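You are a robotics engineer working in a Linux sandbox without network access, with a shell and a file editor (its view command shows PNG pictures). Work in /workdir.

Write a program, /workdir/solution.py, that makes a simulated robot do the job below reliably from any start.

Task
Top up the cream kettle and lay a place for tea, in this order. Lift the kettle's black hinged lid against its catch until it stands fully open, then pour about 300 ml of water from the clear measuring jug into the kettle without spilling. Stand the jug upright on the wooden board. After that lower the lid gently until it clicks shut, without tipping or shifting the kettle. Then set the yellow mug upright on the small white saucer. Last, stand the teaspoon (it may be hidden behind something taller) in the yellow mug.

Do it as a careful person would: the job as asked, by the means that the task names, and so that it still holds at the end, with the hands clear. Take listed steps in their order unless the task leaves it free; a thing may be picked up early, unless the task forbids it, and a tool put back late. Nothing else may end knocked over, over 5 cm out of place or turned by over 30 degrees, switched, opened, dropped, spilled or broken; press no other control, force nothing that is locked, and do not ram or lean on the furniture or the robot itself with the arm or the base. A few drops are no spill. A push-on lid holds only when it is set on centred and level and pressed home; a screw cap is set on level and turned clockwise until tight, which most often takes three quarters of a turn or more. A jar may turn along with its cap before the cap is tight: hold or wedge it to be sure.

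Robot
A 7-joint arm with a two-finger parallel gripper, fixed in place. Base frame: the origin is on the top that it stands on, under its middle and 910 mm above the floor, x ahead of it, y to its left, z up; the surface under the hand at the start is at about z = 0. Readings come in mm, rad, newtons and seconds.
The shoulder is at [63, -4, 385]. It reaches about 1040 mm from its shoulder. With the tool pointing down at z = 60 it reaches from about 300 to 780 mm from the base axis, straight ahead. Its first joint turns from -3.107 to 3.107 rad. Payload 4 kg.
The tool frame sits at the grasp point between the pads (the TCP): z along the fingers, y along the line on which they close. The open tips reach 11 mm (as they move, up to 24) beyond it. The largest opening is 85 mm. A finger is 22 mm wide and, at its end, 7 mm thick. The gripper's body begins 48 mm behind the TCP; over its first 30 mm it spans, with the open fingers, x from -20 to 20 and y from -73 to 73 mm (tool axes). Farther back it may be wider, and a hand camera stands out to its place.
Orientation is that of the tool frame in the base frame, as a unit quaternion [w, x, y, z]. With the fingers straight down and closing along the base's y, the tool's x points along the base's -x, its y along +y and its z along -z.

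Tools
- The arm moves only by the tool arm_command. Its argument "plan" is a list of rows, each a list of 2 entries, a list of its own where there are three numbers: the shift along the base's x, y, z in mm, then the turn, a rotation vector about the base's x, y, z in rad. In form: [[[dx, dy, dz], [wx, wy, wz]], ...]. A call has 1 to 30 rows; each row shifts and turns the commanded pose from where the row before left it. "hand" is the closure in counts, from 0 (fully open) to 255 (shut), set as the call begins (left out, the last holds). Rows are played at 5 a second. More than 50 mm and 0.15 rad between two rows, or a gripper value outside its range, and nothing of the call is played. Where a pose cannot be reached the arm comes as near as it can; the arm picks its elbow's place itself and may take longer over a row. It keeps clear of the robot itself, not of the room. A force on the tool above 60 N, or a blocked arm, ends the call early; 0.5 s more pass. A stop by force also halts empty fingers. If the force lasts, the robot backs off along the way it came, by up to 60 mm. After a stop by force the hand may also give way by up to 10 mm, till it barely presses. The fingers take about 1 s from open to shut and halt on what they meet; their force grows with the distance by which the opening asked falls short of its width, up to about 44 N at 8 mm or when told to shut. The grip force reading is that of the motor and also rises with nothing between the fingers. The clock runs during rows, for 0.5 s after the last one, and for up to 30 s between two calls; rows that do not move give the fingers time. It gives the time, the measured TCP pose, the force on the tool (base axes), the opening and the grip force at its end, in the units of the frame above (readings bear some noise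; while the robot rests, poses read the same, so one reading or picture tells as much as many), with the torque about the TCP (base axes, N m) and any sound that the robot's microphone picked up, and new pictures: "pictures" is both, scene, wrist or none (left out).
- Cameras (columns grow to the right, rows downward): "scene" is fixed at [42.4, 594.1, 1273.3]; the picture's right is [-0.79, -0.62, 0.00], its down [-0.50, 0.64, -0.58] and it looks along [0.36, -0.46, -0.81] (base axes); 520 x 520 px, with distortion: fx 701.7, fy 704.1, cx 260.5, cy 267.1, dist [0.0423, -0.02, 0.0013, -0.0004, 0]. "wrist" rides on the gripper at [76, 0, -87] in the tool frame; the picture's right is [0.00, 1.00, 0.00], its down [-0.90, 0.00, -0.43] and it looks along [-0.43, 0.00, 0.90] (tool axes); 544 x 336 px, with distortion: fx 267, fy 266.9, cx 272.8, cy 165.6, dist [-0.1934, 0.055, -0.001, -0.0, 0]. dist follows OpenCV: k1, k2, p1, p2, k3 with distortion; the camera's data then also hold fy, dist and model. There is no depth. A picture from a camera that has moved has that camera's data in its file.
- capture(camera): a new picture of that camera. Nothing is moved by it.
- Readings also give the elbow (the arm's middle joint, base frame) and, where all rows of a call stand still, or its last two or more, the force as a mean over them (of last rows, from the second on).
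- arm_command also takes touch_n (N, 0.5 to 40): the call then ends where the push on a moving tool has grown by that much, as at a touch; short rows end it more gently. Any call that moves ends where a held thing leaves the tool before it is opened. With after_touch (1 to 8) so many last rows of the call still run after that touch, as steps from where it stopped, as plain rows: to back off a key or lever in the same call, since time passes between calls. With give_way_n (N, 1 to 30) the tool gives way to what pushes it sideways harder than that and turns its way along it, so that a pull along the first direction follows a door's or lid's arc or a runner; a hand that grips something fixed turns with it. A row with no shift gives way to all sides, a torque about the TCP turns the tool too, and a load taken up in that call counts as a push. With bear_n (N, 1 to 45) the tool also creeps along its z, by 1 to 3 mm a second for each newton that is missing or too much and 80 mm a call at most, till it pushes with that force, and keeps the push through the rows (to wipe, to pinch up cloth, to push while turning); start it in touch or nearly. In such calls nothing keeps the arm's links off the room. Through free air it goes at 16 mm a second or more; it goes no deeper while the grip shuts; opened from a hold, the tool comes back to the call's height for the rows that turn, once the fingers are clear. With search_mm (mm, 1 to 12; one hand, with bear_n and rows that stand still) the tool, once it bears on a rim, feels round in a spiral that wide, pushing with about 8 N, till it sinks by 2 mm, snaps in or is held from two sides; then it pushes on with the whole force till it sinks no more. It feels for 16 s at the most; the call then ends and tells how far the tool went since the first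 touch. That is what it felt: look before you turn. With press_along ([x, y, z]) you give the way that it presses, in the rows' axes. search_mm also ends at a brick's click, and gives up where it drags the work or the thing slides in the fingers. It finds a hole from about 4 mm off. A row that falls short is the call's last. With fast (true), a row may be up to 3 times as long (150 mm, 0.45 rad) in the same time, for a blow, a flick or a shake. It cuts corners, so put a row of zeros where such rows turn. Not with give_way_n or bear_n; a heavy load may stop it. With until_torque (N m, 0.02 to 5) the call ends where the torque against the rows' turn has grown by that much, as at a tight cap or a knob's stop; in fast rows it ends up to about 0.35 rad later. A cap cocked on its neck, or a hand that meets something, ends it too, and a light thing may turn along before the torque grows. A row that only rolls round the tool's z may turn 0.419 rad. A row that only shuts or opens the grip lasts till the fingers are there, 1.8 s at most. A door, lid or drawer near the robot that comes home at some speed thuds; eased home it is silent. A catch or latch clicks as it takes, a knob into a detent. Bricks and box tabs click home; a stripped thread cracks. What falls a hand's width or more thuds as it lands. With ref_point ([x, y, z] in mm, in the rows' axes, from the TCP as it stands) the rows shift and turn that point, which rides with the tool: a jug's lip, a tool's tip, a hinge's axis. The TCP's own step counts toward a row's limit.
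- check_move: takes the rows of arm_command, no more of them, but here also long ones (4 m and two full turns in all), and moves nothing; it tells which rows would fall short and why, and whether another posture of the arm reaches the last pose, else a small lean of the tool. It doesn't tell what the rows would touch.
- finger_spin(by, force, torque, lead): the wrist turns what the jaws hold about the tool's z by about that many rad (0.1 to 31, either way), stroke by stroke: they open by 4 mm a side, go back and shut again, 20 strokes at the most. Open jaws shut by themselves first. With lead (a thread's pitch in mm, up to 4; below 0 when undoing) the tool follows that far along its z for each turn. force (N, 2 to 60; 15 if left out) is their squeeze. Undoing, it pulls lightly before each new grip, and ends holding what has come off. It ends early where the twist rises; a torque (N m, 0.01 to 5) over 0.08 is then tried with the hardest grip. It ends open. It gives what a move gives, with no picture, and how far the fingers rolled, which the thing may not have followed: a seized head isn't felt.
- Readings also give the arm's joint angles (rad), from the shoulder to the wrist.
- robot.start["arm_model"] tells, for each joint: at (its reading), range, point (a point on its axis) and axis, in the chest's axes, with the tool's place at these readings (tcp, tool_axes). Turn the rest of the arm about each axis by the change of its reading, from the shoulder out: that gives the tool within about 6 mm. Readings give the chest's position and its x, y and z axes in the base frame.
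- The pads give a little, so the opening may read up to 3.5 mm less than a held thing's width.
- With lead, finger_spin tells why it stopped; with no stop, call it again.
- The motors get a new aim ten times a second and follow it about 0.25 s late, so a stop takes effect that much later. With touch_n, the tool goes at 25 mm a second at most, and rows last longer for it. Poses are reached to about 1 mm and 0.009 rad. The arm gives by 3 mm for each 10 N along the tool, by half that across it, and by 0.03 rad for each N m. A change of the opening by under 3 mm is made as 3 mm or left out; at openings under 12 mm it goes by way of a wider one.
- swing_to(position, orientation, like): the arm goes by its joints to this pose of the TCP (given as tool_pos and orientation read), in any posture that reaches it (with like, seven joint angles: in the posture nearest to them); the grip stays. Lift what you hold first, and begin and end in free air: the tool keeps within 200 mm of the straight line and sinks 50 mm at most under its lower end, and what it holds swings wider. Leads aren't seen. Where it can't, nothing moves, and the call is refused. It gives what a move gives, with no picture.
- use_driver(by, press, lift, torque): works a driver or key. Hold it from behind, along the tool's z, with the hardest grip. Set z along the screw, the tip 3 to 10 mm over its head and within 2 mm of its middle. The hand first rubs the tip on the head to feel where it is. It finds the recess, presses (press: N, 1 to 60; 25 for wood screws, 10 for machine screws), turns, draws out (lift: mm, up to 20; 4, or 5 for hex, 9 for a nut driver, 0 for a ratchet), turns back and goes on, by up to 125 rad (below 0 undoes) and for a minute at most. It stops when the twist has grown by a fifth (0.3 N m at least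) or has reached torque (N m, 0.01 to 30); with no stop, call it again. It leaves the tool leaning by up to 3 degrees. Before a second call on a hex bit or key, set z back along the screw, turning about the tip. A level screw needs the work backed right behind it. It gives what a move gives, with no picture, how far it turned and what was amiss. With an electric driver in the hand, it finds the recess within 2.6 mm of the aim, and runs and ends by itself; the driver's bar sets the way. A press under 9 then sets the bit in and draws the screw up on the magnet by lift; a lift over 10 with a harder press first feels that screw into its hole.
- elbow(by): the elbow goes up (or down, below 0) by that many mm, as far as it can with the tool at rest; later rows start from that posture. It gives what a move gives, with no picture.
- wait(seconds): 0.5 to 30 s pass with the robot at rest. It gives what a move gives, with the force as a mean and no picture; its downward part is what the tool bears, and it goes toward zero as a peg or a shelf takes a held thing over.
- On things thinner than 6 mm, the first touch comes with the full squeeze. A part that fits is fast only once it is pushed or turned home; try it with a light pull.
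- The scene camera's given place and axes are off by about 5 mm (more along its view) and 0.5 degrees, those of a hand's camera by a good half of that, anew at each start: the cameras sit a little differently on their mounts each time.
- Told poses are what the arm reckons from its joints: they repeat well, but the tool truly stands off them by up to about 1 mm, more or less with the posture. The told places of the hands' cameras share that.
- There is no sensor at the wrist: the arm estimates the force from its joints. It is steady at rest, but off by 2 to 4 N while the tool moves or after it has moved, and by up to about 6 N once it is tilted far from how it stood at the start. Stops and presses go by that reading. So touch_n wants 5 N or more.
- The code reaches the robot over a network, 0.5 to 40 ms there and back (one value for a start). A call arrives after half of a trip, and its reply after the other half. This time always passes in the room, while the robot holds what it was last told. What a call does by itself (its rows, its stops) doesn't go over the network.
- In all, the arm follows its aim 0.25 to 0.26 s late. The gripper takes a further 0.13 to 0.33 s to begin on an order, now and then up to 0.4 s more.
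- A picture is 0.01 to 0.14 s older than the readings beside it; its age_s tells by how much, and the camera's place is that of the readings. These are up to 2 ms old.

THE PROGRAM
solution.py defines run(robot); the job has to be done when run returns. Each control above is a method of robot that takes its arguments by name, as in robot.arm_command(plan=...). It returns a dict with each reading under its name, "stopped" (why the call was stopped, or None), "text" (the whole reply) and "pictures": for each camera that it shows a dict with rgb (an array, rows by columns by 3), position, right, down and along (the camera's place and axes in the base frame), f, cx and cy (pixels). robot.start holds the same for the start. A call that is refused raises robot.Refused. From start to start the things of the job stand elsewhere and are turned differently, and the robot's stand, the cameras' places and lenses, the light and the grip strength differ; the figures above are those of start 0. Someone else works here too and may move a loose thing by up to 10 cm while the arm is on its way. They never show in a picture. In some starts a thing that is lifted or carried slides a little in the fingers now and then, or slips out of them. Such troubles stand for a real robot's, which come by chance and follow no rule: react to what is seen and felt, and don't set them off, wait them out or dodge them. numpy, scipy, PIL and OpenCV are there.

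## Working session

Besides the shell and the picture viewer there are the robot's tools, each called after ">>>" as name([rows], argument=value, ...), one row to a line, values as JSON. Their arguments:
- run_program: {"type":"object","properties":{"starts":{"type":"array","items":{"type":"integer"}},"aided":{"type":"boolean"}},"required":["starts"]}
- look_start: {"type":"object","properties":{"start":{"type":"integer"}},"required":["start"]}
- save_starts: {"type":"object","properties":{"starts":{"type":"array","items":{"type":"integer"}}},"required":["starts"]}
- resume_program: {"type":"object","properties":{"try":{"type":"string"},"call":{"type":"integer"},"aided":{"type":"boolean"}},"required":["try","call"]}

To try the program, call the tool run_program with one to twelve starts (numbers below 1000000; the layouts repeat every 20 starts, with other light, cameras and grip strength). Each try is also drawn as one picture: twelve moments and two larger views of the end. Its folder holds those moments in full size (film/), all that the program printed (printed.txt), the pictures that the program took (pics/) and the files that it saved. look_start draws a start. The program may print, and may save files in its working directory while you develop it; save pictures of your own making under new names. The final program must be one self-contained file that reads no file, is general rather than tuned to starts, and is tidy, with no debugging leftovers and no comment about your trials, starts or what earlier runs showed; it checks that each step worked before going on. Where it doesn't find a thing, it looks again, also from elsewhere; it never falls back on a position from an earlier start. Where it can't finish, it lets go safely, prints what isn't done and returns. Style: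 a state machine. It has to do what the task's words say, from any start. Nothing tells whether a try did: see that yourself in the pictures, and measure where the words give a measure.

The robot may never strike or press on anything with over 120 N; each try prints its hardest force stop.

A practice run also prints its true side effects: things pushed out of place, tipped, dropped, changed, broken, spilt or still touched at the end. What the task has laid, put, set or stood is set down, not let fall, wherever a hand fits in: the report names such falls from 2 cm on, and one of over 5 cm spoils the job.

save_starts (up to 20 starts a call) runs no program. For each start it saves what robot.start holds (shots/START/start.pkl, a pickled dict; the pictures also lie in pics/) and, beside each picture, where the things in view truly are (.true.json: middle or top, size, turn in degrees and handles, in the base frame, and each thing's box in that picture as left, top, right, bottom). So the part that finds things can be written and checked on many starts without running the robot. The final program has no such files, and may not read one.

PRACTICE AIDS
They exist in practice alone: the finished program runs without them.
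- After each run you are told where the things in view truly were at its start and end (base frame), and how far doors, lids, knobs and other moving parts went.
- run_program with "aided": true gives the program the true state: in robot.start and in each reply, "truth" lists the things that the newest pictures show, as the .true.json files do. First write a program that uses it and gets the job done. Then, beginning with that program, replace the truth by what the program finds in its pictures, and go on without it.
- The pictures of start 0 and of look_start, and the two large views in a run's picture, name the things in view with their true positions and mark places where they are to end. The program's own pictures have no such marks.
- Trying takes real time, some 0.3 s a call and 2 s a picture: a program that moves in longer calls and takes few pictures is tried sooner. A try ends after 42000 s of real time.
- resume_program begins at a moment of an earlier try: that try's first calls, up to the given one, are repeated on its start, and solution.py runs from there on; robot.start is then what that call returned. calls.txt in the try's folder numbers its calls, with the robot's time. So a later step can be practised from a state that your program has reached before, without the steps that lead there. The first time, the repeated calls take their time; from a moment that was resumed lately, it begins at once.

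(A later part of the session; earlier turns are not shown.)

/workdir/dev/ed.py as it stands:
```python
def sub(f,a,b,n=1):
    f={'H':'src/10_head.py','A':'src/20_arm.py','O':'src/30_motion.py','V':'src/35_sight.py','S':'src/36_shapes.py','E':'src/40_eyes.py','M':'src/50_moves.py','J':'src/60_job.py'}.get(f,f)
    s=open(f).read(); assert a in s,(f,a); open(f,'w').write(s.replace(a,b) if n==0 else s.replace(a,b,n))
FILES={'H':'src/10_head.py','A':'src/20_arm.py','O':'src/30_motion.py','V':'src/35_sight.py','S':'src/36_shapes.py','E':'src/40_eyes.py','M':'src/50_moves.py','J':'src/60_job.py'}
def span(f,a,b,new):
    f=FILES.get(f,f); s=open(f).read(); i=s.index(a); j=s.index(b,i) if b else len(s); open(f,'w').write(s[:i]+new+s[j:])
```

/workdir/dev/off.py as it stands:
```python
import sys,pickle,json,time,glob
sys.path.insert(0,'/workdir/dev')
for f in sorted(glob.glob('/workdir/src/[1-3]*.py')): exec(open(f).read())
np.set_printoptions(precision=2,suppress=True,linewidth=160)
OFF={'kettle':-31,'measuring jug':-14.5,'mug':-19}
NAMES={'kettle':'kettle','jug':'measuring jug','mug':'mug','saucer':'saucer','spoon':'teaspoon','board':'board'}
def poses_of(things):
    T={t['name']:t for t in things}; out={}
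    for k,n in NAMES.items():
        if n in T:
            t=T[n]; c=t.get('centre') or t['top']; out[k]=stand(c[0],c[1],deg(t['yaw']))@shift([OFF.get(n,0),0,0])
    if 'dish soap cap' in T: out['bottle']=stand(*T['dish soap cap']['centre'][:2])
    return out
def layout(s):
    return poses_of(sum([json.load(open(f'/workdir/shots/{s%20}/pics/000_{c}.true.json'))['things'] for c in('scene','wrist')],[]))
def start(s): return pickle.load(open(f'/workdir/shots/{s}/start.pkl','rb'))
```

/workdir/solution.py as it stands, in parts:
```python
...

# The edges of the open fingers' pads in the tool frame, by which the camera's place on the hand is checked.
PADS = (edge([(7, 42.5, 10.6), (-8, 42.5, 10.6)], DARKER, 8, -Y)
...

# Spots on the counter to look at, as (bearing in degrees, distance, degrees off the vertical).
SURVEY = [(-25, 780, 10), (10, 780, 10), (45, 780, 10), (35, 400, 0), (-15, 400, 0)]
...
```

```bash
cd /workdir && export OMP_NUM_THREADS=1 OPENBLAS_NUM_THREADS=1; cat > /tmp/t2.py <<'E'
exec(open('dev/ed.py').read())
bar='# '+'-'*64+' '
sub('S',"# The edges of the open fingers' pads", bar+"the shapes of the things\n\n# The edges of the open fingers' pads")
sub('E',"# Spots on the counter to look at", bar+"finding the things\n\n# Spots on the counter to look at")
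E
python3 /tmp/t2.py; cat src/*.py > solution.py; python3 dev/lint.py solution.py v; python3 -c "
import ast;ast.parse(open('solution.py').read())"; grep -n "#" solution.py | cut -c1-150; cat dev/fake.py | head -60; time python3 dev/fake.py 0 4
```

```text
lines 1628 over120 0 over125 0 max 120
27:JUG_KEEPS = {84: 5, 81: 25, 74: 73, 68.6: 115, 64: 165, 60: 240, 52: 410, 35: 750}  # ml left at each tilt in degrees
28:JUG_HOLDS = {8: 0, 11.5: 25, 15.7: 51, 19.7: 73, 53: 383, 67: 500, 95.5: 750}  # ml under each height of the surface
45:# ---------------------------------------------------------------- poses
127:# ---------------------------------------------------------------- the arm
129:# Balls (x, y, z, radius) in the tool frame that cover the hand, and its open fingers.
136:AMPLE_RESERVE, TIGHT_RESERVE = 0.2, 0.06  # how far plans keep from the joints' limits
275:# ---------------------------------------------------------------- moving
493:# ---------------------------------------------------------------- seeing
697:# ---------------------------------------------------------------- the shapes of the things
699:# The edges of the open fingers' pads in the tool frame, by which the camera's place on the hand is checked.
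710:    outline: Callable       # its exact edges as they show to an eye
711:    parts: list             # its parts' edges as they look from afar
712:    faint: float            # the contrast below which such an edge counts for little
713:    posts: list             # upright posts that cover it
714:    middle: tuple           # where to look at it,
715:    distance: float         # from how far
716:    tilt: float = 0         # and how many degrees off the vertical
717:    sure: float = 0.7       # the share of its edges that has to be seen
718:    yaw_step: float = 10    # degrees between the turns that are tried
719:    period: float = 360     # degrees after which it looks the same
720:    lie: np.ndarray = None  # if it has fallen over, how its upright frame lies in this one
845:# ---------------------------------------------------------------- finding the things
847:# Spots on the counter to look at, as (bearing in degrees, distance, degrees off the vertical).
851:LENIENCE = 0.12  # fewer edges are asked for where a thing is expected and seen from aside
1090:# ---------------------------------------------------------------- ways to handle the things
1091:# A move is a dict with the tool's grip in the held thing's frame, and its own path in the frame of a standing thing.
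1097:    wide: float     # on the way in and out
1098:    tight: float    # as asked for when they close
1099:    least: float    # between these two while they hold the thing
1106:MUG_JAWS = Jaws(85, 69, 73, 81)  # fingers that went on closing would flick a slipping mug aside
1222:# What is done at each thing with another in the hand.
1244:# ---------------------------------------------------------------- the job
1250:PRESSES = (10, 17, 25, 33, 42)  # newtons
1251:YIELD = 0.2  # mm that the hand gives way for each newton
1281:    # ------------------------------------------------------------ states
1423:    # ------------------------------------------------------------ planning
1457:    # ------------------------------------------------------------ handling
1595:    # ------------------------------------------------------------ trouble
# kinematic stand-in for the robot: checks the planning on all layouts. usage: fake.py FIRST LAST [jitter]
exec(open('/workdir/dev/off.py').read())
for f in sorted(glob.glob('/workdir/src/[4-9]*.py')): exec(open(f).read())
def clear(arm,q,posts,balls):
    poses, places, _ = arm.forward(q); t = np.linspace(0, 1, 6)[:, None]
    links = [places[:, None, a] * (1 - t) + places[:, None, b] * t for a, b in ((2, 3), (3, 5), (5, 6))]
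    return room(np.concatenate(links + [balls[:, :3] @ poses[:, :3, :3].transpose(0, 2, 1) + poses[:, None, :3, 3]], 1),np.r_[np.full(18, LINK_RADIUS), balls[:, 3]],posts)
class Fake:
    class Refused(Exception): pass
    def __init__(s,st):
        s.start=st; s.arm=Arm(st); s.q=np.array(st['joint angles']); s.cmd=s.arm.forward(s.q[None])[0][0]; s.w=85.; s.t=0; s.swings=0; s.job=None; s.low=(1e9,''); s.bottle=None
    def reply(s,stopped=None):
        p=s.arm.forward(s.q[None])[0][0]
        return {'tool_pos':p[:3,3],'orientation':np.roll(Rotation.from_matrix(p[:3,:3]).as_quat(),1),'joint angles':s.q.copy(),'width':s.w,'text':'click','stopped':stopped,'time_s':s.t,'ft_force':[0,0,0]}
    def arm_command(s,plan,pictures=None,hand=None,**k):
        assert len(plan)<=30
        if hand is not None: s.w=np.interp(hand,[0,100,200,255],[85,52.4,18.4,0]) if hand<255 and hand!=closure(69) else s.expect
        for d,w in plan:
            assert np.linalg.norm(d)<=50 and np.linalg.norm(w)<=.15
            s.cmd[:3,3]+=d; s.cmd[:3,:3]=Rotation.from_rotvec(w).as_matrix()@s.cmd[:3,:3]
            q,e=s.arm.settle(s.q[None],s.cmd[None],6); s.q=q[0]; s.t+=.2
            if s.bottle is not None:
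                c=clear(s.arm,q,[(*s.bottle[:2,3],32,195)]+[(*apply(s.bottle,[-250,y,0])[:2],30,420) for y in(20,-40,-100,-160,-200)],s.job.motion.balls)[0]
                if c<s.low[0]: s.low=(round(c),s.job.state,s.cmd[:3,3].round(),s.cmd[:3,2].round(1))
            if e[0]>3: s.cmd=s.arm.forward(q)[0][0]; return s.reply('fell short %s'%s.q.round(1))
        s.t+=.5
        return s.reply()
    def check_move(s,plan): assert len(plan)<=30; return {'text':''}
    def wait(s,seconds): s.t+=seconds; return s.reply()
    def swing_to(s,position,orientation,like):
        s.q=np.array(like); s.cmd=s.arm.forward(s.q[None])[0][0]; s.t+=8; s.swings+=1; return s.reply()
def trial(n,jit):
    rng=np.random.default_rng(n); T=layout(n); r=Fake(start(n%20)); r.bottle=T.pop('bottle',None)
    if r.bottle is None: r.bottle=stand(*(T['saucer'][:2,3]+[-609,-34]))
    if n%20==11: r.bottle=r.bottle@turn(Z,deg(35))
    if jit:
        for _ in range(100):
            k=rng.choice(list(T)); a=rng.uniform(0,7); P=shift([jit*np.cos(a),jit*np.sin(a),0])@T[k]@turn(Z,rng.uniform(-.5,.5)); b=cover(THINGS[k].posts)
            if room(apply(P,b[:,:3])[None],b[:,3],[(*apply(Q,[x,y,0])[:2],R,h) for m,Q in T.items() if m!=k for x,y,R,h in THINGS[m].posts])[0]>15: T[k]=P; break
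    j=Job(r); r.job=j; e=j.eyes; notes=[]
    e.snap=lambda:type('V',(),dict(tool=np.eye(4),hide=lambda s,p:0))(); e.calibrate=lambda v:None; e.candidates=lambda n,v:[T[n]]
    e.match=lambda n,v,g,l=0:g[0]; globals()['search']=lambda *a:[]; e.grip_on=lambda n,g:g
    e.water_ml=lambda v:390 if j.water is None else j.water
    e.lid_angle=lambda v:LID_OPEN if e.lid<.5 else 0
    e.spoon_in_mug=lambda v:True; e.gone=lambda n:False
    g0=j.grasp
    def grasp(name,options,jaws):
        r.expect=(jaws.least+jaws.most)/2; notes.append(f"{name}{options[0]['score']:.1f}" if options else name+'-'); return g0(name,options,jaws)
    j.grasp=grasp
    for nm in 'take_stock open_lid take_jug pour stand_jug check_jug shut_lid take_mug set_mug check_mug take_spoon stand_spoon check_spoon'.split():
        def wrapd(f=getattr(j,nm),nm=nm):
            def g(): j.state=nm; return f()
            g.__name__=nm; return g
        setattr(j,nm,wrapd())
    import io,contextlib; out=io.StringIO(); t0=time.time()
    with contextlib.redirect_stdout(out): j.run()
    if jit: notes.insert(0,f"[{k}({T[k][0,3]:.0f},{T[k][1,3]:.0f},{np.degrees(yaw_of(T[k])):.0f})]")
    return f"{n} done {j.done} t{r.t:.0f} cpu{time.time()-t0:.0f} sw{r.swings} bottle{r.low if r.low[0]<50 else ''} {' '.join(notes[:12])} {dict(Counter(out.getvalue().splitlines())) or ''}"
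if __name__=='__main__':
    from multiprocessing import Pool
0 done 6 t384 cpu18 sw6 bottle kettle3.9 jug10.2 jug5.6 kettle3.9 mug7.1 spoon12.0 spoon7.6 
1 done 6 t384 cpu18 sw5 bottle kettle3.1 jug11.9 jug7.4 kettle3.7 mug7.6 spoon12.0 spoon7.7 
2 done 6 t350 cpu16 sw6 bottle(34, 'stand_jug', array([ 503., -446.,  334.]), array([ 0.6,  0.6, -0.6])) kettle3.1 jug6.1 kettle3.9 mug7.6 spoon6.5 
3 done 6 t397 cpu21 sw6 bottle kettle3.5 jug10.6 jug7.0 kettle3.7 mug7.6 spoon12.1 spoon8.0 
real	0m39.867s
user	1m13.305s
sys	0m0.097s
```

```bash
cd /workdir; cp solution.py /tmp/clean1.py
```

```text
(no output)
```

>>> run_program(starts=[67,68,69,72,73,74,75,76,77,78,82,91])

```text
start 67: the program ran to its end; ended at 484 s after 226 calls; force stops 0; side effects: none; picture: runs/024_start67/film.png
truly, at the start (base frame, mm): kettle lid middle [609.0, 23.0, 199.0], turned to -0.0 degrees (shut 0.0, open 82.0); measuring jug middle [335.0, 167.0, 73.0], turned 57.0 degrees; kettle middle [610.0, 51.0, 98.0], turned 90.0 degrees; board top [380.0, -80.0, 14.0], turned 0.0 degrees; mug middle [630.0, -245.0, 48.0], turned 96.0 degrees; saucer top [800.0, -180.0, 6.0], turned 0.0 degrees; teaspoon middle [696.0, 253.0, 7.0], turned 124.0 degrees; dish soap cap middle [193.0, -224.0, 183.0], turned -110.0 degrees
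truly, at the end (base frame, mm): kettle lid middle [610.0, 24.0, 199.0], turned to -0.0 degrees (shut 0.0, open 82.0); measuring jug middle [395.0, -75.0, 87.0], turned 15.0 degrees; kettle middle [611.0, 52.0, 98.0], turned 90.0 degrees; mug middle [786.0, -165.0, 54.0], turned 132.0 degrees; teaspoon middle [812.0, -171.0, 74.0], turned -153.0 degrees; mug yellow top [798.0, -178.0, 13.0], turned 132.0 degrees; saucer middle [800.0, -180.0, 10.0], turned 0.0 degrees; cereal bowl middle [800.0, -360.0, 34.0], turned 0.0 degrees; kettle base middle [862.0, 20.0, 12.0], turned 0.0 degrees; kettle switch middle [707.0, 76.0, 22.0], turned to 0.0 degrees (shut 0.0, open 14.0); ramekin middle [615.0, -430.0, 23.0], turned 0.0 degrees; dish rack middle [1150.0, -260.0, 63.0], turned 0.0 degrees; wooden board middle [380.0, -80.0, 7.0], turned 0.0 degrees; kettle base cord middle [906.0, 196.0, 6.0]
truly, parts that move: kettle lid turns from 0 (shut) to 82 (open) degrees: -0 at the start, -0 to 82 on the way, -0 at the end; kettle switch turns from 0 (shut) to 14 (open) degrees: -0 at the start, -0 to -0 on the way, 0 at the end; tap lever turns from 0 (shut) to 40 (open) degrees: 0 at the start, 0 to 0 on the way, 0 at the end; tap temperature dial turns from 0 (shut) to 60 (open) degrees: 0 at the start, 0 to 0 on the way, 0 at the end

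start 68: the program ran to its end; ended at 487 s after 227 calls; force stops 0; side effects: none; picture: runs/024_start68/film.png
truly, at the start (base frame, mm): kettle lid middle [724.0, 42.0, 199.0], turned to -0.0 degrees (shut 0.0, open 82.0); measuring jug middle [440.0, 190.0, 73.0], turned 106.0 degrees; kettle middle [722.0, 14.0, 98.0], turned -94.0 degrees; board top [506.0, -62.0, 14.0], turned 97.0 degrees; mug middle [724.0, -273.0, 48.0], turned -144.0 degrees; saucer top [900.0, -168.0, 6.0], turned -93.0 degrees; teaspoon middle [669.0, 260.0, 7.0], turned 10.0 degrees; tap spout middle [52.0, -312.0, 310.0], turned to 0.0 degrees (shut 0.0, open -55.0); dish soap cap middle [293.0, -224.0, 183.0], turned -110.0 degrees; tap lever middle [109.0, -215.0, 154.0], turned to 0.0 degrees (shut 0.0, open 40.0)
truly, at the end (base frame, mm): kettle lid middle [724.0, 41.0, 199.0], turned to -0.0 degrees (shut 0.0, open 82.0); measuring jug middle [516.0, -48.0, 87.0], turned 56.0 degrees; kettle middle [722.0, 14.0, 98.0], turned -94.0 degrees; mug middle [885.0, -175.0, 54.0], turned -148.0 degrees; saucer top [900.0, -168.0, 6.0], turned -93.0 degrees; teaspoon middle [916.0, -161.0, 74.0], turned -164.0 degrees; mug yellow top [900.0, -166.0, 13.0], turned -148.0 degrees; saucer middle [900.0, -168.0, 10.0], turned -93.0 degrees; cereal bowl middle [900.0, -360.0, 34.0], turned 0.0 degrees; kettle base middle [962.0, 20.0, 12.0], turned 0.0 degrees; kettle switch middle [624.0, -3.0, 22.0], turned to 0.0 degrees (shut 0.0, open 14.0); ramekin middle [715.0, -430.0, 23.0], turned 0.0 degrees; wooden board middle [506.0, -62.0, 7.0], turned 97.0 degrees; dish rack middle [1250.0, -260.0, 63.0], turned 0.0 degrees; kettle base cord middle [1006.0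, 196.0, 6.0]
truly, parts that move: kettle lid turns from 0 (shut) to 82 (open) degrees: -0 at the start, -0 to 82 on the way, -0 at the end; tap spout turns from 0 (shut) to -55 (open) degrees: 0 at the start, 0 to 0 on the way, 0 at the end; tap lever turns from 0 (shut) to 40 (open) degrees: 0 at the start, 0 to 0 on the way, 0 at the end; kettle switch turns from 0 (shut) to 14 (open) degrees: -0 at the start, -0 to -0 on the way, 0 at the end; tap temperature dial turns from 0 (shut) to 60 (open) degrees: 0 at the start, 0 to 0 on the way, 0 at the end

start 69: the simulator could not run this start; take another

start 72: the program ran to its end; ended at 471 s after 224 calls; force stops 0; side effects: none; picture: runs/024_start72/film.png
truly, at the start (base frame, mm): kettle lid middle [664.0, 28.0, 199.0], turned to -0.0 degrees (shut 0.0, open 82.0); measuring jug middle [417.0, 141.0, 73.0], turned -14.0 degrees; kettle middle [664.0, 0.0, 98.0], turned -89.0 degrees; board top [430.0, -80.0, 14.0], turned 0.0 degrees; mug middle [676.0, -242.0, 48.0], turned 170.0 degrees; saucer top [850.0, -180.0, 6.0], turned 0.0 degrees; teaspoon middle [752.0, 319.0, 7.0], turned -150.0 degrees; mug yellow top [694.0, -245.0, 7.0], turned 170.0 degrees
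truly, at the end (base frame, mm): kettle lid middle [664.0, 27.0, 199.0], turned to -0.0 degrees (shut 0.0, open 82.0); measuring jug middle [447.0, -71.0, 87.0], turned 33.0 degrees; kettle middle [665.0, -1.0, 98.0], turned -88.0 degrees; mug middle [836.0, -175.0, 54.0], turned 166.0 degrees; saucer top [850.0, -180.0, 6.0], turned 0.0 degrees; teaspoon middle [875.0, -170.0, 78.0], turned -167.0 degrees; mug yellow top [854.0, -180.0, 13.0], turned 166.0 degrees; saucer middle [850.0, -180.0, 10.0], turned 0.0 degrees; cereal bowl middle [850.0, -360.0, 34.0], turned 0.0 degrees; kettle base middle [912.0, 20.0, 12.0], turned 0.0 degrees; kettle switch middle [569.0, -29.0, 22.0], turned to 0.0 degrees (shut 0.0, open 14.0); ramekin middle [665.0, -430.0, 23.0], turned 0.0 degrees; dish rack middle [1200.0, -260.0, 63.0], turned 0.0 degrees; kettle base cord middle [956.0, 196.0, 6.0]
truly, parts that move: kettle lid turns from 0 (shut) to 82 (open) degrees: -0 at the start, -0 to 82 on the way, -0 at the end; kettle switch turns from 0 (shut) to 14 (open) degrees: -0 at the start, -0 to -0 on the way, 0 at the end; tap lever turns from 0 (shut) to 40 (open) degrees: 0 at the start, 0 to 0 on the way, 0 at the end; tap temperature dial turns from 0 (shut) to 60 (open) degrees: 0 at the start, 0 to 0 on the way, 0 at the end

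start 73: the program ran to its end; ended at 490 s after 240 calls; force stops 0; side effects: none; picture: runs/024_start73/film.png
truly, at the start (base frame, mm): kettle lid middle [668.0, -43.0, 199.0], turned to -0.0 degrees (shut 0.0, open 82.0); measuring jug middle [522.0, 258.0, 73.0], turned -72.0 degrees; kettle middle [665.0, -15.0, 98.0], turned 97.0 degrees; board top [310.0, -61.0, 14.0], turned -179.0 degrees; mug middle [681.0, -236.0, 48.0], turned 179.0 degrees; saucer top [850.0, -180.0, 6.0], turned 0.0 degrees; teaspoon middle [665.0, 231.0, 7.0], turned 113.0 degrees; dish soap cap middle [243.0, -224.0, 183.0], turned -110.0 degrees; dish soap bottle middle [243.0, -224.0, 95.0], turned -110.0 degrees
truly, at the end (base frame, mm): kettle lid middle [667.0, -42.0, 199.0], turned to -0.0 degrees (shut 0.0, open 82.0); measuring jug middle [296.0, -47.0, 87.0], turned 161.0 degrees; kettle middle [665.0, -14.0, 98.0], turned 96.0 degrees; mug middle [834.0, -174.0, 54.0], turned 163.0 degrees; saucer top [850.0, -180.0, 6.0], turned 0.0 degrees; teaspoon middle [865.0, -170.0, 74.0], turned -150.0 degrees; mug yellow top [852.0, -180.0, 13.0], turned 163.0 degrees; saucer middle [850.0, -180.0, 10.0], turned 0.0 degrees; cereal bowl middle [850.0, -360.0, 34.0], turned 0.0 degrees; kettle switch middle [758.0, 20.0, 22.0], turned to 0.0 degrees (shut 0.0, open 14.0); kettle base middle [912.0, 20.0, 12.0], turned 0.0 degrees; ramekin middle [665.0, -430.0, 23.0], turned 0.0 degrees; dish rack middle [1200.0, -260.0, 63.0], turned 0.0 degrees; kettle base cord middle [956.0, 196.0, 6.0]
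truly, parts that move: kettle lid turns from 0 (shut) to 82 (open) degrees: -0 at the start, -0 to 82 on the way, -0 at the end; tap lever turns from 0 (shut) to 40 (open) degrees: 0 at the start, 0 to 0 on the way, 0 at the end; tap temperature dial turns from 0 (shut) to 60 (open) degrees: 0 at the start, 0 to 0 on the way, 0 at the end; tap spout turns from 0 (shut) to -55 (open) degrees: 0 at the start, 0 to 0 on the way, 0 at the end; kettle switch turns from 0 (shut) to 14 (open) degrees: -0 at the start, -0 to -0 on the way, 0 at the end; hand soap pump slides from 0 (shut) to 14 (open) mm: -0 at the start, -0 to -0 on the way, -0 at the end
take_mug: the arm was stopped: stopped in row 5: the held thing left the tool; the commanded pose is now the measured one

start 74: the program ran to its end; ended at 474 s after 229 calls; force stops 0; side effects: none; picture: runs/024_start74/film.png
truly, at the start (base frame, mm): kettle lid middle [694.0, 60.0, 199.0], turned to -0.0 degrees (shut 0.0, open 82.0); measuring jug middle [415.0, 228.0, 73.0], turned 4.0 degrees; kettle middle [700.0, 32.0, 98.0], turned -77.0 degrees; board top [374.0, -53.0, 14.0], turned 178.0 degrees; mug middle [674.0, -264.0, 48.0], turned 96.0 degrees; saucer top [850.0, -180.0, 6.0], turned 0.0 degrees; teaspoon middle [650.0, 323.0, 7.0], turned -164.0 degrees; dish soap cap middle [243.0, -224.0, 183.0], turned -110.0 degrees
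truly, at the end (base frame, mm): kettle lid middle [695.0, 60.0, 199.0], turned to -0.0 degrees (shut 0.0, open 82.0); measuring jug middle [388.0, -45.0, 87.0], turned 12.0 degrees; kettle middle [700.0, 33.0, 98.0], turned -77.0 degrees; mug middle [848.0, -160.0, 54.0], turned 108.0 degrees; saucer top [850.0, -180.0, 6.0], turned 0.0 degrees; teaspoon middle [876.0, -170.0, 79.0], turned -162.0 degrees; mug yellow top [853.0, -178.0, 13.0], turned 108.0 degrees; saucer middle [850.0, -180.0, 10.0], turned 0.0 degrees; cereal bowl middle [850.0, -360.0, 34.0], turned 0.0 degrees; kettle base middle [912.0, 20.0, 12.0], turned 0.0 degrees; ramekin middle [665.0, -430.0, 23.0], turned 0.0 degrees; dish rack middle [1200.0, -260.0, 63.0], turned 0.0 degrees; kettle base cord middle [956.0, 196.0, 6.0]
truly, parts that move: kettle lid turns from 0 (shut) to 82 (open) degrees: -0 at the start, -0 to 82 on the way, -0 at the end; kettle switch turns from 0 (shut) to 14 (open) degrees: -0 at the start, -0 to -0 on the way, 0 at the end; tap lever turns from 0 (shut) to 40 (open) degrees: 0 at the start, 0 to 0 on the way, 0 at the end; tap temperature dial turns from 0 (shut) to 60 (open) degrees: 0 at the start, 0 to 0 on the way, 0 at the end

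start 75: the program ran to its end; ended at 504 s after 256 calls; force stops 0; side effects: none; picture: runs/024_start75/film.png
truly, at the start (base frame, mm): kettle lid middle [622.0, 73.0, 199.0], turned to -0.0 degrees (shut 0.0, open 82.0); measuring jug middle [274.0, 117.0, 73.0], turned -153.0 degrees; kettle middle [621.0, 45.0, 98.0], turned -90.0 degrees; board top [380.0, -80.0, 14.0], turned 0.0 degrees; mug middle [627.0, -205.0, 48.0], turned -38.0 degrees; saucer top [800.0, -180.0, 6.0], turned 0.0 degrees; teaspoon middle [579.0, 291.0, 7.0], turned 99.0 degrees; dish soap cap middle [193.0, -224.0, 183.0], turned -110.0 degrees
truly, at the end (base frame, mm): kettle lid middle [621.0, 72.0, 199.0], turned to -0.0 degrees (shut 0.0, open 82.0); measuring jug middle [394.0, -72.0, 87.0], turned 33.0 degrees; kettle middle [621.0, 44.0, 98.0], turned -90.0 degrees; mug middle [802.0, -195.0, 54.0], turned -91.0 degrees; saucer top [800.0, -180.0, 6.0], turned 0.0 degrees; teaspoon middle [816.0, -168.0, 74.0], turned -150.0 degrees; mug yellow top [803.0, -177.0, 13.0], turned -91.0 degrees; saucer middle [800.0, -180.0, 10.0], turned 0.0 degrees; cereal bowl middle [800.0, -360.0, 34.0], turned 0.0 degrees; kettle base middle [862.0, 20.0, 12.0], turned 0.0 degrees; ramekin middle [615.0, -430.0, 23.0], turned 0.0 degrees; kettle switch middle [524.0, 20.0, 22.0], turned to 0.0 degrees (shut 0.0, open 14.0); dish rack middle [1150.0, -260.0, 63.0], turned 0.0 degrees
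truly, parts that move: kettle lid turns from 0 (shut) to 82 (open) degrees: -0 at the start, -0 to 82 on the way, -0 at the end; kettle switch turns from 0 (shut) to 14 (open) degrees: -0 at the start, -0 to -0 on the way, 0 at the end; tap lever turns from 0 (shut) to 40 (open) degrees: 0 at the start, 0 to 0 on the way, 0 at the end; tap temperature dial turns from 0 (shut) to 60 (open) degrees: 0 at the start, 0 to 0 on the way, 0 at the end
take_jug: it is out of the arm's reach
take_jug: it is out of the arm's reach

start 76: the program ran to its end; ended at 497 s after 235 calls; force stops 0; side effects: none; picture: runs/024_start76/film.png
truly, at the start (base frame, mm): kettle lid middle [684.0, 48.0, 199.0], turned to -0.0 degrees (shut 0.0, open 82.0); measuring jug middle [480.0, 217.0, 73.0], turned -49.0 degrees; kettle middle [682.0, 76.0, 98.0], turned 95.0 degrees; board top [430.0, -16.0, 14.0], turned 172.0 degrees; mug middle [744.0, -173.0, 48.0], turned 76.0 degrees; saucer top [900.0, -180.0, 6.0], turned 0.0 degrees; teaspoon middle [728.0, 323.0, 7.0], turned 30.0 degrees; dish soap cap middle [293.0, -224.0, 183.0], turned -110.0 degrees; tap spout middle [52.0, -312.0, 310.0], turned to 0.0 degrees (shut 0.0, open -55.0); dish soap bottle middle [293.0, -224.0, 95.0], turned -110.0 degrees; tap lever middle [109.0, -215.0, 154.0], turned to 0.0 degrees (shut 0.0, open 40.0); tap temperature dial middle [109.0, -215.0, 94.0], turned to 0.0 degrees (shut 0.0, open 60.0)
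truly, at the end (base frame, mm): kettle lid middle [685.0, 48.0, 199.0], turned to -0.0 degrees (shut 0.0, open 82.0); measuring jug middle [411.0, -7.0, 87.0], turned 170.0 degrees; kettle middle [683.0, 76.0, 98.0], turned 95.0 degrees; mug middle [904.0, -167.0, 54.0], turned 61.0 degrees; saucer top [900.0, -180.0, 6.0], turned 0.0 degrees; teaspoon middle [917.0, -179.0, 77.0], turned -166.0 degrees; mug yellow top [896.0, -183.0, 13.0], turned 61.0 degrees; saucer middle [900.0, -180.0, 10.0], turned 0.0 degrees; cereal bowl middle [900.0, -360.0, 34.0], turned 0.0 degrees; kettle base middle [962.0, 20.0, 12.0], turned 0.0 degrees; kettle switch middle [777.0, 108.0, 22.0], turned to 0.0 degrees (shut 0.0, open 14.0); ramekin middle [715.0, -430.0, 23.0], turned 0.0 degrees; dish rack middle [1250.0, -260.0, 63.0], turned 0.0 degrees; kettle base cord middle [1006.0, 196.0, 6.0]
truly, parts that move: kettle lid turns from 0 (shut) to 82 (open) degrees: -0 at the start, -0 to 82 on the way, -0 at the end; tap spout turns from 0 (shut) to -55 (open) degrees: 0 at the start, 0 to 0 on the way, 0 at the end; tap lever turns from 0 (shut) to 40 (open) degrees: 0 at the start, 0 to 0 on the way, 0 at the end; tap temperature dial turns from 0 (shut) to 60 (open) degrees: 0 at the start, 0 to 0 on the way, 0 at the end; kettle switch turns from 0 (shut) to 14 (open) degrees: -0 at the start, -0 to -0 on the way, 0 at the end

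start 77: the program ran to its end; ended at 572 s after 265 calls; force stops 0; side effects: none; picture: runs/024_start77/film.png
truly, at the start (base frame, mm): kettle lid middle [715.0, 46.0, 199.0], turned to -0.0 degrees (shut 0.0, open 82.0); measuring jug middle [483.0, 149.0, 73.0], turned -64.0 degrees; kettle middle [719.0, 18.0, 98.0], turned -81.0 degrees; board top [480.0, -130.0, 14.0], turned 0.0 degrees; mug middle [700.0, -225.0, 48.0], turned -169.0 degrees; saucer top [900.0, -230.0, 6.0], turned 0.0 degrees; teaspoon middle [708.0, 219.0, 7.0], turned 133.0 degrees
truly, at the end (base frame, mm): kettle lid middle [715.0, 44.0, 199.0], turned to -0.0 degrees (shut 0.0, open 82.0); measuring jug middle [539.0, -101.0, 87.0], turned 64.0 degrees; kettle middle [719.0, 16.0, 98.0], turned -82.0 degrees; board top [480.0, -130.0, 14.0], turned 0.0 degrees; mug middle [888.0, -226.0, 54.0], turned 168.0 degrees; saucer top [900.0, -230.0, 6.0], turned 0.0 degrees; teaspoon middle [921.0, -226.0, 74.0], turned -161.0 degrees; mug yellow top [905.0, -230.0, 13.0], turned 168.0 degrees; saucer middle [900.0, -230.0, 10.0], turned 0.0 degrees; cereal bowl middle [900.0, -410.0, 34.0], turned 0.0 degrees; kettle base middle [962.0, -30.0, 12.0], turned 0.0 degrees; ramekin middle [715.0, -480.0, 23.0], turned 0.0 degrees; kettle switch middle [627.0, -21.0, 22.0], turned to 0.0 degrees (shut 0.0, open 14.0); dish rack middle [1250.0, -310.0, 63.0], turned 0.0 degrees
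truly, parts that move: kettle lid turns from 0 (shut) to 82 (open) degrees: -0 at the start, -0 to 82 on the way, -0 at the end; tap spout turns from 0 (shut) to -55 (open) degrees: 0 at the start, 0 to 0 on the way, 0 at the end; kettle switch turns from 0 (shut) to 14 (open) degrees: -0 at the start, -0 to -0 on the way, 0 at the end
take_spoon: the arm was stopped: stopped in row 6: the held thing left the tool; the commanded pose is now the measured one
take_spoon: the fingers missed their grip on the spoon

start 78: the program ran to its end; ended at 455 s after 217 calls; force stops 0; side effects: none; picture: runs/024_start78/film.png
truly, at the start (base frame, mm): kettle lid middle [684.0, 29.0, 199.0], turned to -0.0 degrees (shut 0.0, open 82.0); measuring jug middle [468.0, 251.0, 73.0], turned -105.0 degrees; kettle middle [682.0, 57.0, 98.0], turned 96.0 degrees; board top [397.0, -70.0, 14.0], turned -174.0 degrees; mug middle [637.0, -139.0, 48.0], turned 154.0 degrees; saucer top [859.0, -166.0, 6.0], turned -93.0 degrees; teaspoon middle [663.0, 290.0, 7.0], turned -33.0 degrees; mug yellow top [653.0, -147.0, 7.0], turned 154.0 degrees; dish soap cap middle [243.0, -224.0, 183.0], turned -110.0 degrees
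truly, at the end (base frame, mm): kettle lid middle [684.0, 30.0, 199.0], turned to -0.0 degrees (shut 0.0, open 82.0); measuring jug middle [385.0, -66.0, 87.0], turned 165.0 degrees; kettle middle [682.0, 58.0, 98.0], turned 95.0 degrees; mug middle [844.0, -161.0, 54.0], turned 167.0 degrees; saucer top [859.0, -166.0, 6.0], turned -93.0 degrees; teaspoon middle [882.0, -158.0, 77.0], turned -164.0 degrees; mug yellow top [861.0, -165.0, 13.0], turned 167.0 degrees; saucer middle [859.0, -166.0, 10.0], turned -93.0 degrees; cereal bowl middle [850.0, -360.0, 34.0], turned 0.0 degrees; kettle base middle [912.0, 20.0, 12.0], turned 0.0 degrees; kettle switch middle [776.0, 91.0, 22.0], turned to 0.0 degrees (shut 0.0, open 14.0); ramekin middle [665.0, -430.0, 23.0], turned 0.0 degrees; dish rack middle [1200.0, -260.0, 63.0], turned 0.0 degrees; kettle base cord middle [956.0, 196.0, 6.0]
truly, parts that move: kettle lid turns from 0 (shut) to 82 (open) degrees: -0 at the start, -0 to 82 on the way, -0 at the end; tap lever turns from 0 (shut) to 40 (open) degrees: 0 at the start, 0 to 0 on the way, 0 at the end; tap temperature dial turns from 0 (shut) to 60 (open) degrees: 0 at the start, 0 to 0 on the way, 0 at the end; kettle switch turns from 0 (shut) to 14 (open) degrees: -0 at the start, -0 to -0 on the way, 0 at the end; tap spout turns from 0 (shut) to -55 (open) degrees: 0 at the start, 0 to 0 on the way, 0 at the end

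start 82: the program ran to its end; ended at 410 s after 193 calls; force stops 0; side effects: none; picture: runs/024_start82/film.png
truly, at the start (base frame, mm): kettle lid middle [714.0, 88.0, 199.0], turned to -0.0 degrees (shut 0.0, open 82.0); measuring jug middle [446.0, 183.0, 73.0], turned 179.0 degrees; kettle middle [713.0, 60.0, 98.0], turned -92.0 degrees; board top [476.0, -55.0, 14.0], turned 85.0 degrees; mug middle [724.0, -282.0, 48.0], turned -130.0 degrees; saucer top [900.0, -180.0, 6.0], turned 0.0 degrees; teaspoon middle [661.0, 239.0, 7.0], turned -17.0 degrees; dish soap cap middle [293.0, -224.0, 183.0], turned -110.0 degrees; dish soap bottle middle [293.0, -224.0, 95.0], turned -110.0 degrees
truly, at the end (base frame, mm): kettle lid middle [714.0, 86.0, 199.0], turned to -0.0 degrees (shut 0.0, open 82.0); measuring jug middle [508.0, 7.0, 87.0], turned 59.0 degrees; kettle middle [713.0, 58.0, 98.0], turned -93.0 degrees; mug middle [903.0, -195.0, 54.0], turned -75.0 degrees; saucer top [900.0, -180.0, 6.0], turned 0.0 degrees; teaspoon middle [910.0, -168.0, 74.0], turned -150.0 degrees; mug yellow top [898.0, -177.0, 13.0], turned -75.0 degrees; saucer middle [900.0, -180.0, 10.0], turned 0.0 degrees; cereal bowl middle [900.0, -360.0, 34.0], turned 0.0 degrees; kettle base middle [962.0, 20.0, 12.0], turned 0.0 degrees; ramekin middle [715.0, -430.0, 23.0], turned 0.0 degrees; dish rack middle [1250.0, -260.0, 63.0], turned 0.0 degrees
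truly, parts that move: kettle lid turns from 0 (shut) to 82 (open) degrees: -0 at the start, -0 to 82 on the way, -0 at the end; tap spout turns from 0 (shut) to -55 (open) degrees: 0 at the start, 0 to 0 on the way, 0 at the end; tap lever turns from 0 (shut) to 40 (open) degrees: 0 at the start, 0 to 0 on the way, 0 at the end; kettle switch turns from 0 (shut) to 14 (open) degrees: -0 at the start, -0 to -0 on the way, 0 at the end; tap temperature dial turns from 0 (shut) to 60 (open) degrees: 0 at the start, 0 to 0 on the way, 0 at the end

start 91: the program ran to its end; ended at 519 s after 245 calls; force stops 0; side effects: none; picture: runs/024_start91/film.png
truly, at the start (base frame, mm): kettle lid middle [473.0, 365.0, 199.0], turned to -0.0 degrees (shut 0.0, open 82.0); measuring jug middle [244.0, 417.0, 73.0], turned -108.0 degrees; kettle middle [495.0, 348.0, 98.0], turned -37.0 degrees; board top [411.0, 117.0, 14.0], turned 134.0 degrees; mug middle [763.0, 123.0, 48.0], turned 166.0 degrees; saucer top [799.0, 332.0, 6.0], turned 45.0 degrees; teaspoon middle [404.0, 554.0, 7.0], turned -141.0 degrees; dish soap cap middle [401.0, -128.0, 183.0], turned -65.0 degrees; dish soap bottle middle [401.0, -128.0, 95.0], turned -65.0 degrees
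truly, at the end (base frame, mm): kettle lid middle [474.0, 366.0, 199.0], turned to -0.0 degrees (shut 0.0, open 82.0); measuring jug middle [442.0, 81.0, 87.0], turned 58.0 degrees; kettle middle [496.0, 348.0, 98.0], turned -37.0 degrees; mug middle [786.0, 323.0, 54.0], turned -151.0 degrees; saucer top [799.0, 332.0, 6.0], turned 45.0 degrees; teaspoon middle [812.0, 343.0, 74.0], turned -122.0 degrees; mug yellow top [801.0, 331.0, 13.0], turned -151.0 degrees; saucer middle [799.0, 332.0, 10.0], turned 45.0 degrees; cereal bowl middle [926.0, 205.0, 34.0], turned 45.0 degrees; kettle base middle [702.0, 517.0, 12.0], turned 45.0 degrees; ramekin middle [845.0, 25.0, 23.0], turned 45.0 degrees; kettle switch middle [456.0, 257.0, 22.0], turned to 0.0 degrees (shut 0.0, open 14.0); dish rack middle [1103.0, 523.0, 63.0], turned 45.0 degrees; kettle base cord middle [608.0, 673.0, 6.0]
truly, parts that move: kettle lid turns from 0 (shut) to 82 (open) degrees: -0 at the start, -0 to 82 on the way, -0 at the end; tap spout turns from 0 (shut) to -55 (open) degrees: 0 at the start, 0 to 0 on the way, 0 at the end; tap lever turns from 0 (shut) to 40 (open) degrees: 0 at the start, 0 to 0 on the way, 0 at the end; tap temperature dial turns from 0 (shut) to 60 (open) degrees: 0 at the start, 0 to 0 on the way, 0 at the end; kettle switch turns from 0 (shut) to 14 (open) degrees: -0 at the start, -0 to -0 on the way, 0 at the end
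take_spoon: the spoon is gone from under the fingers
```

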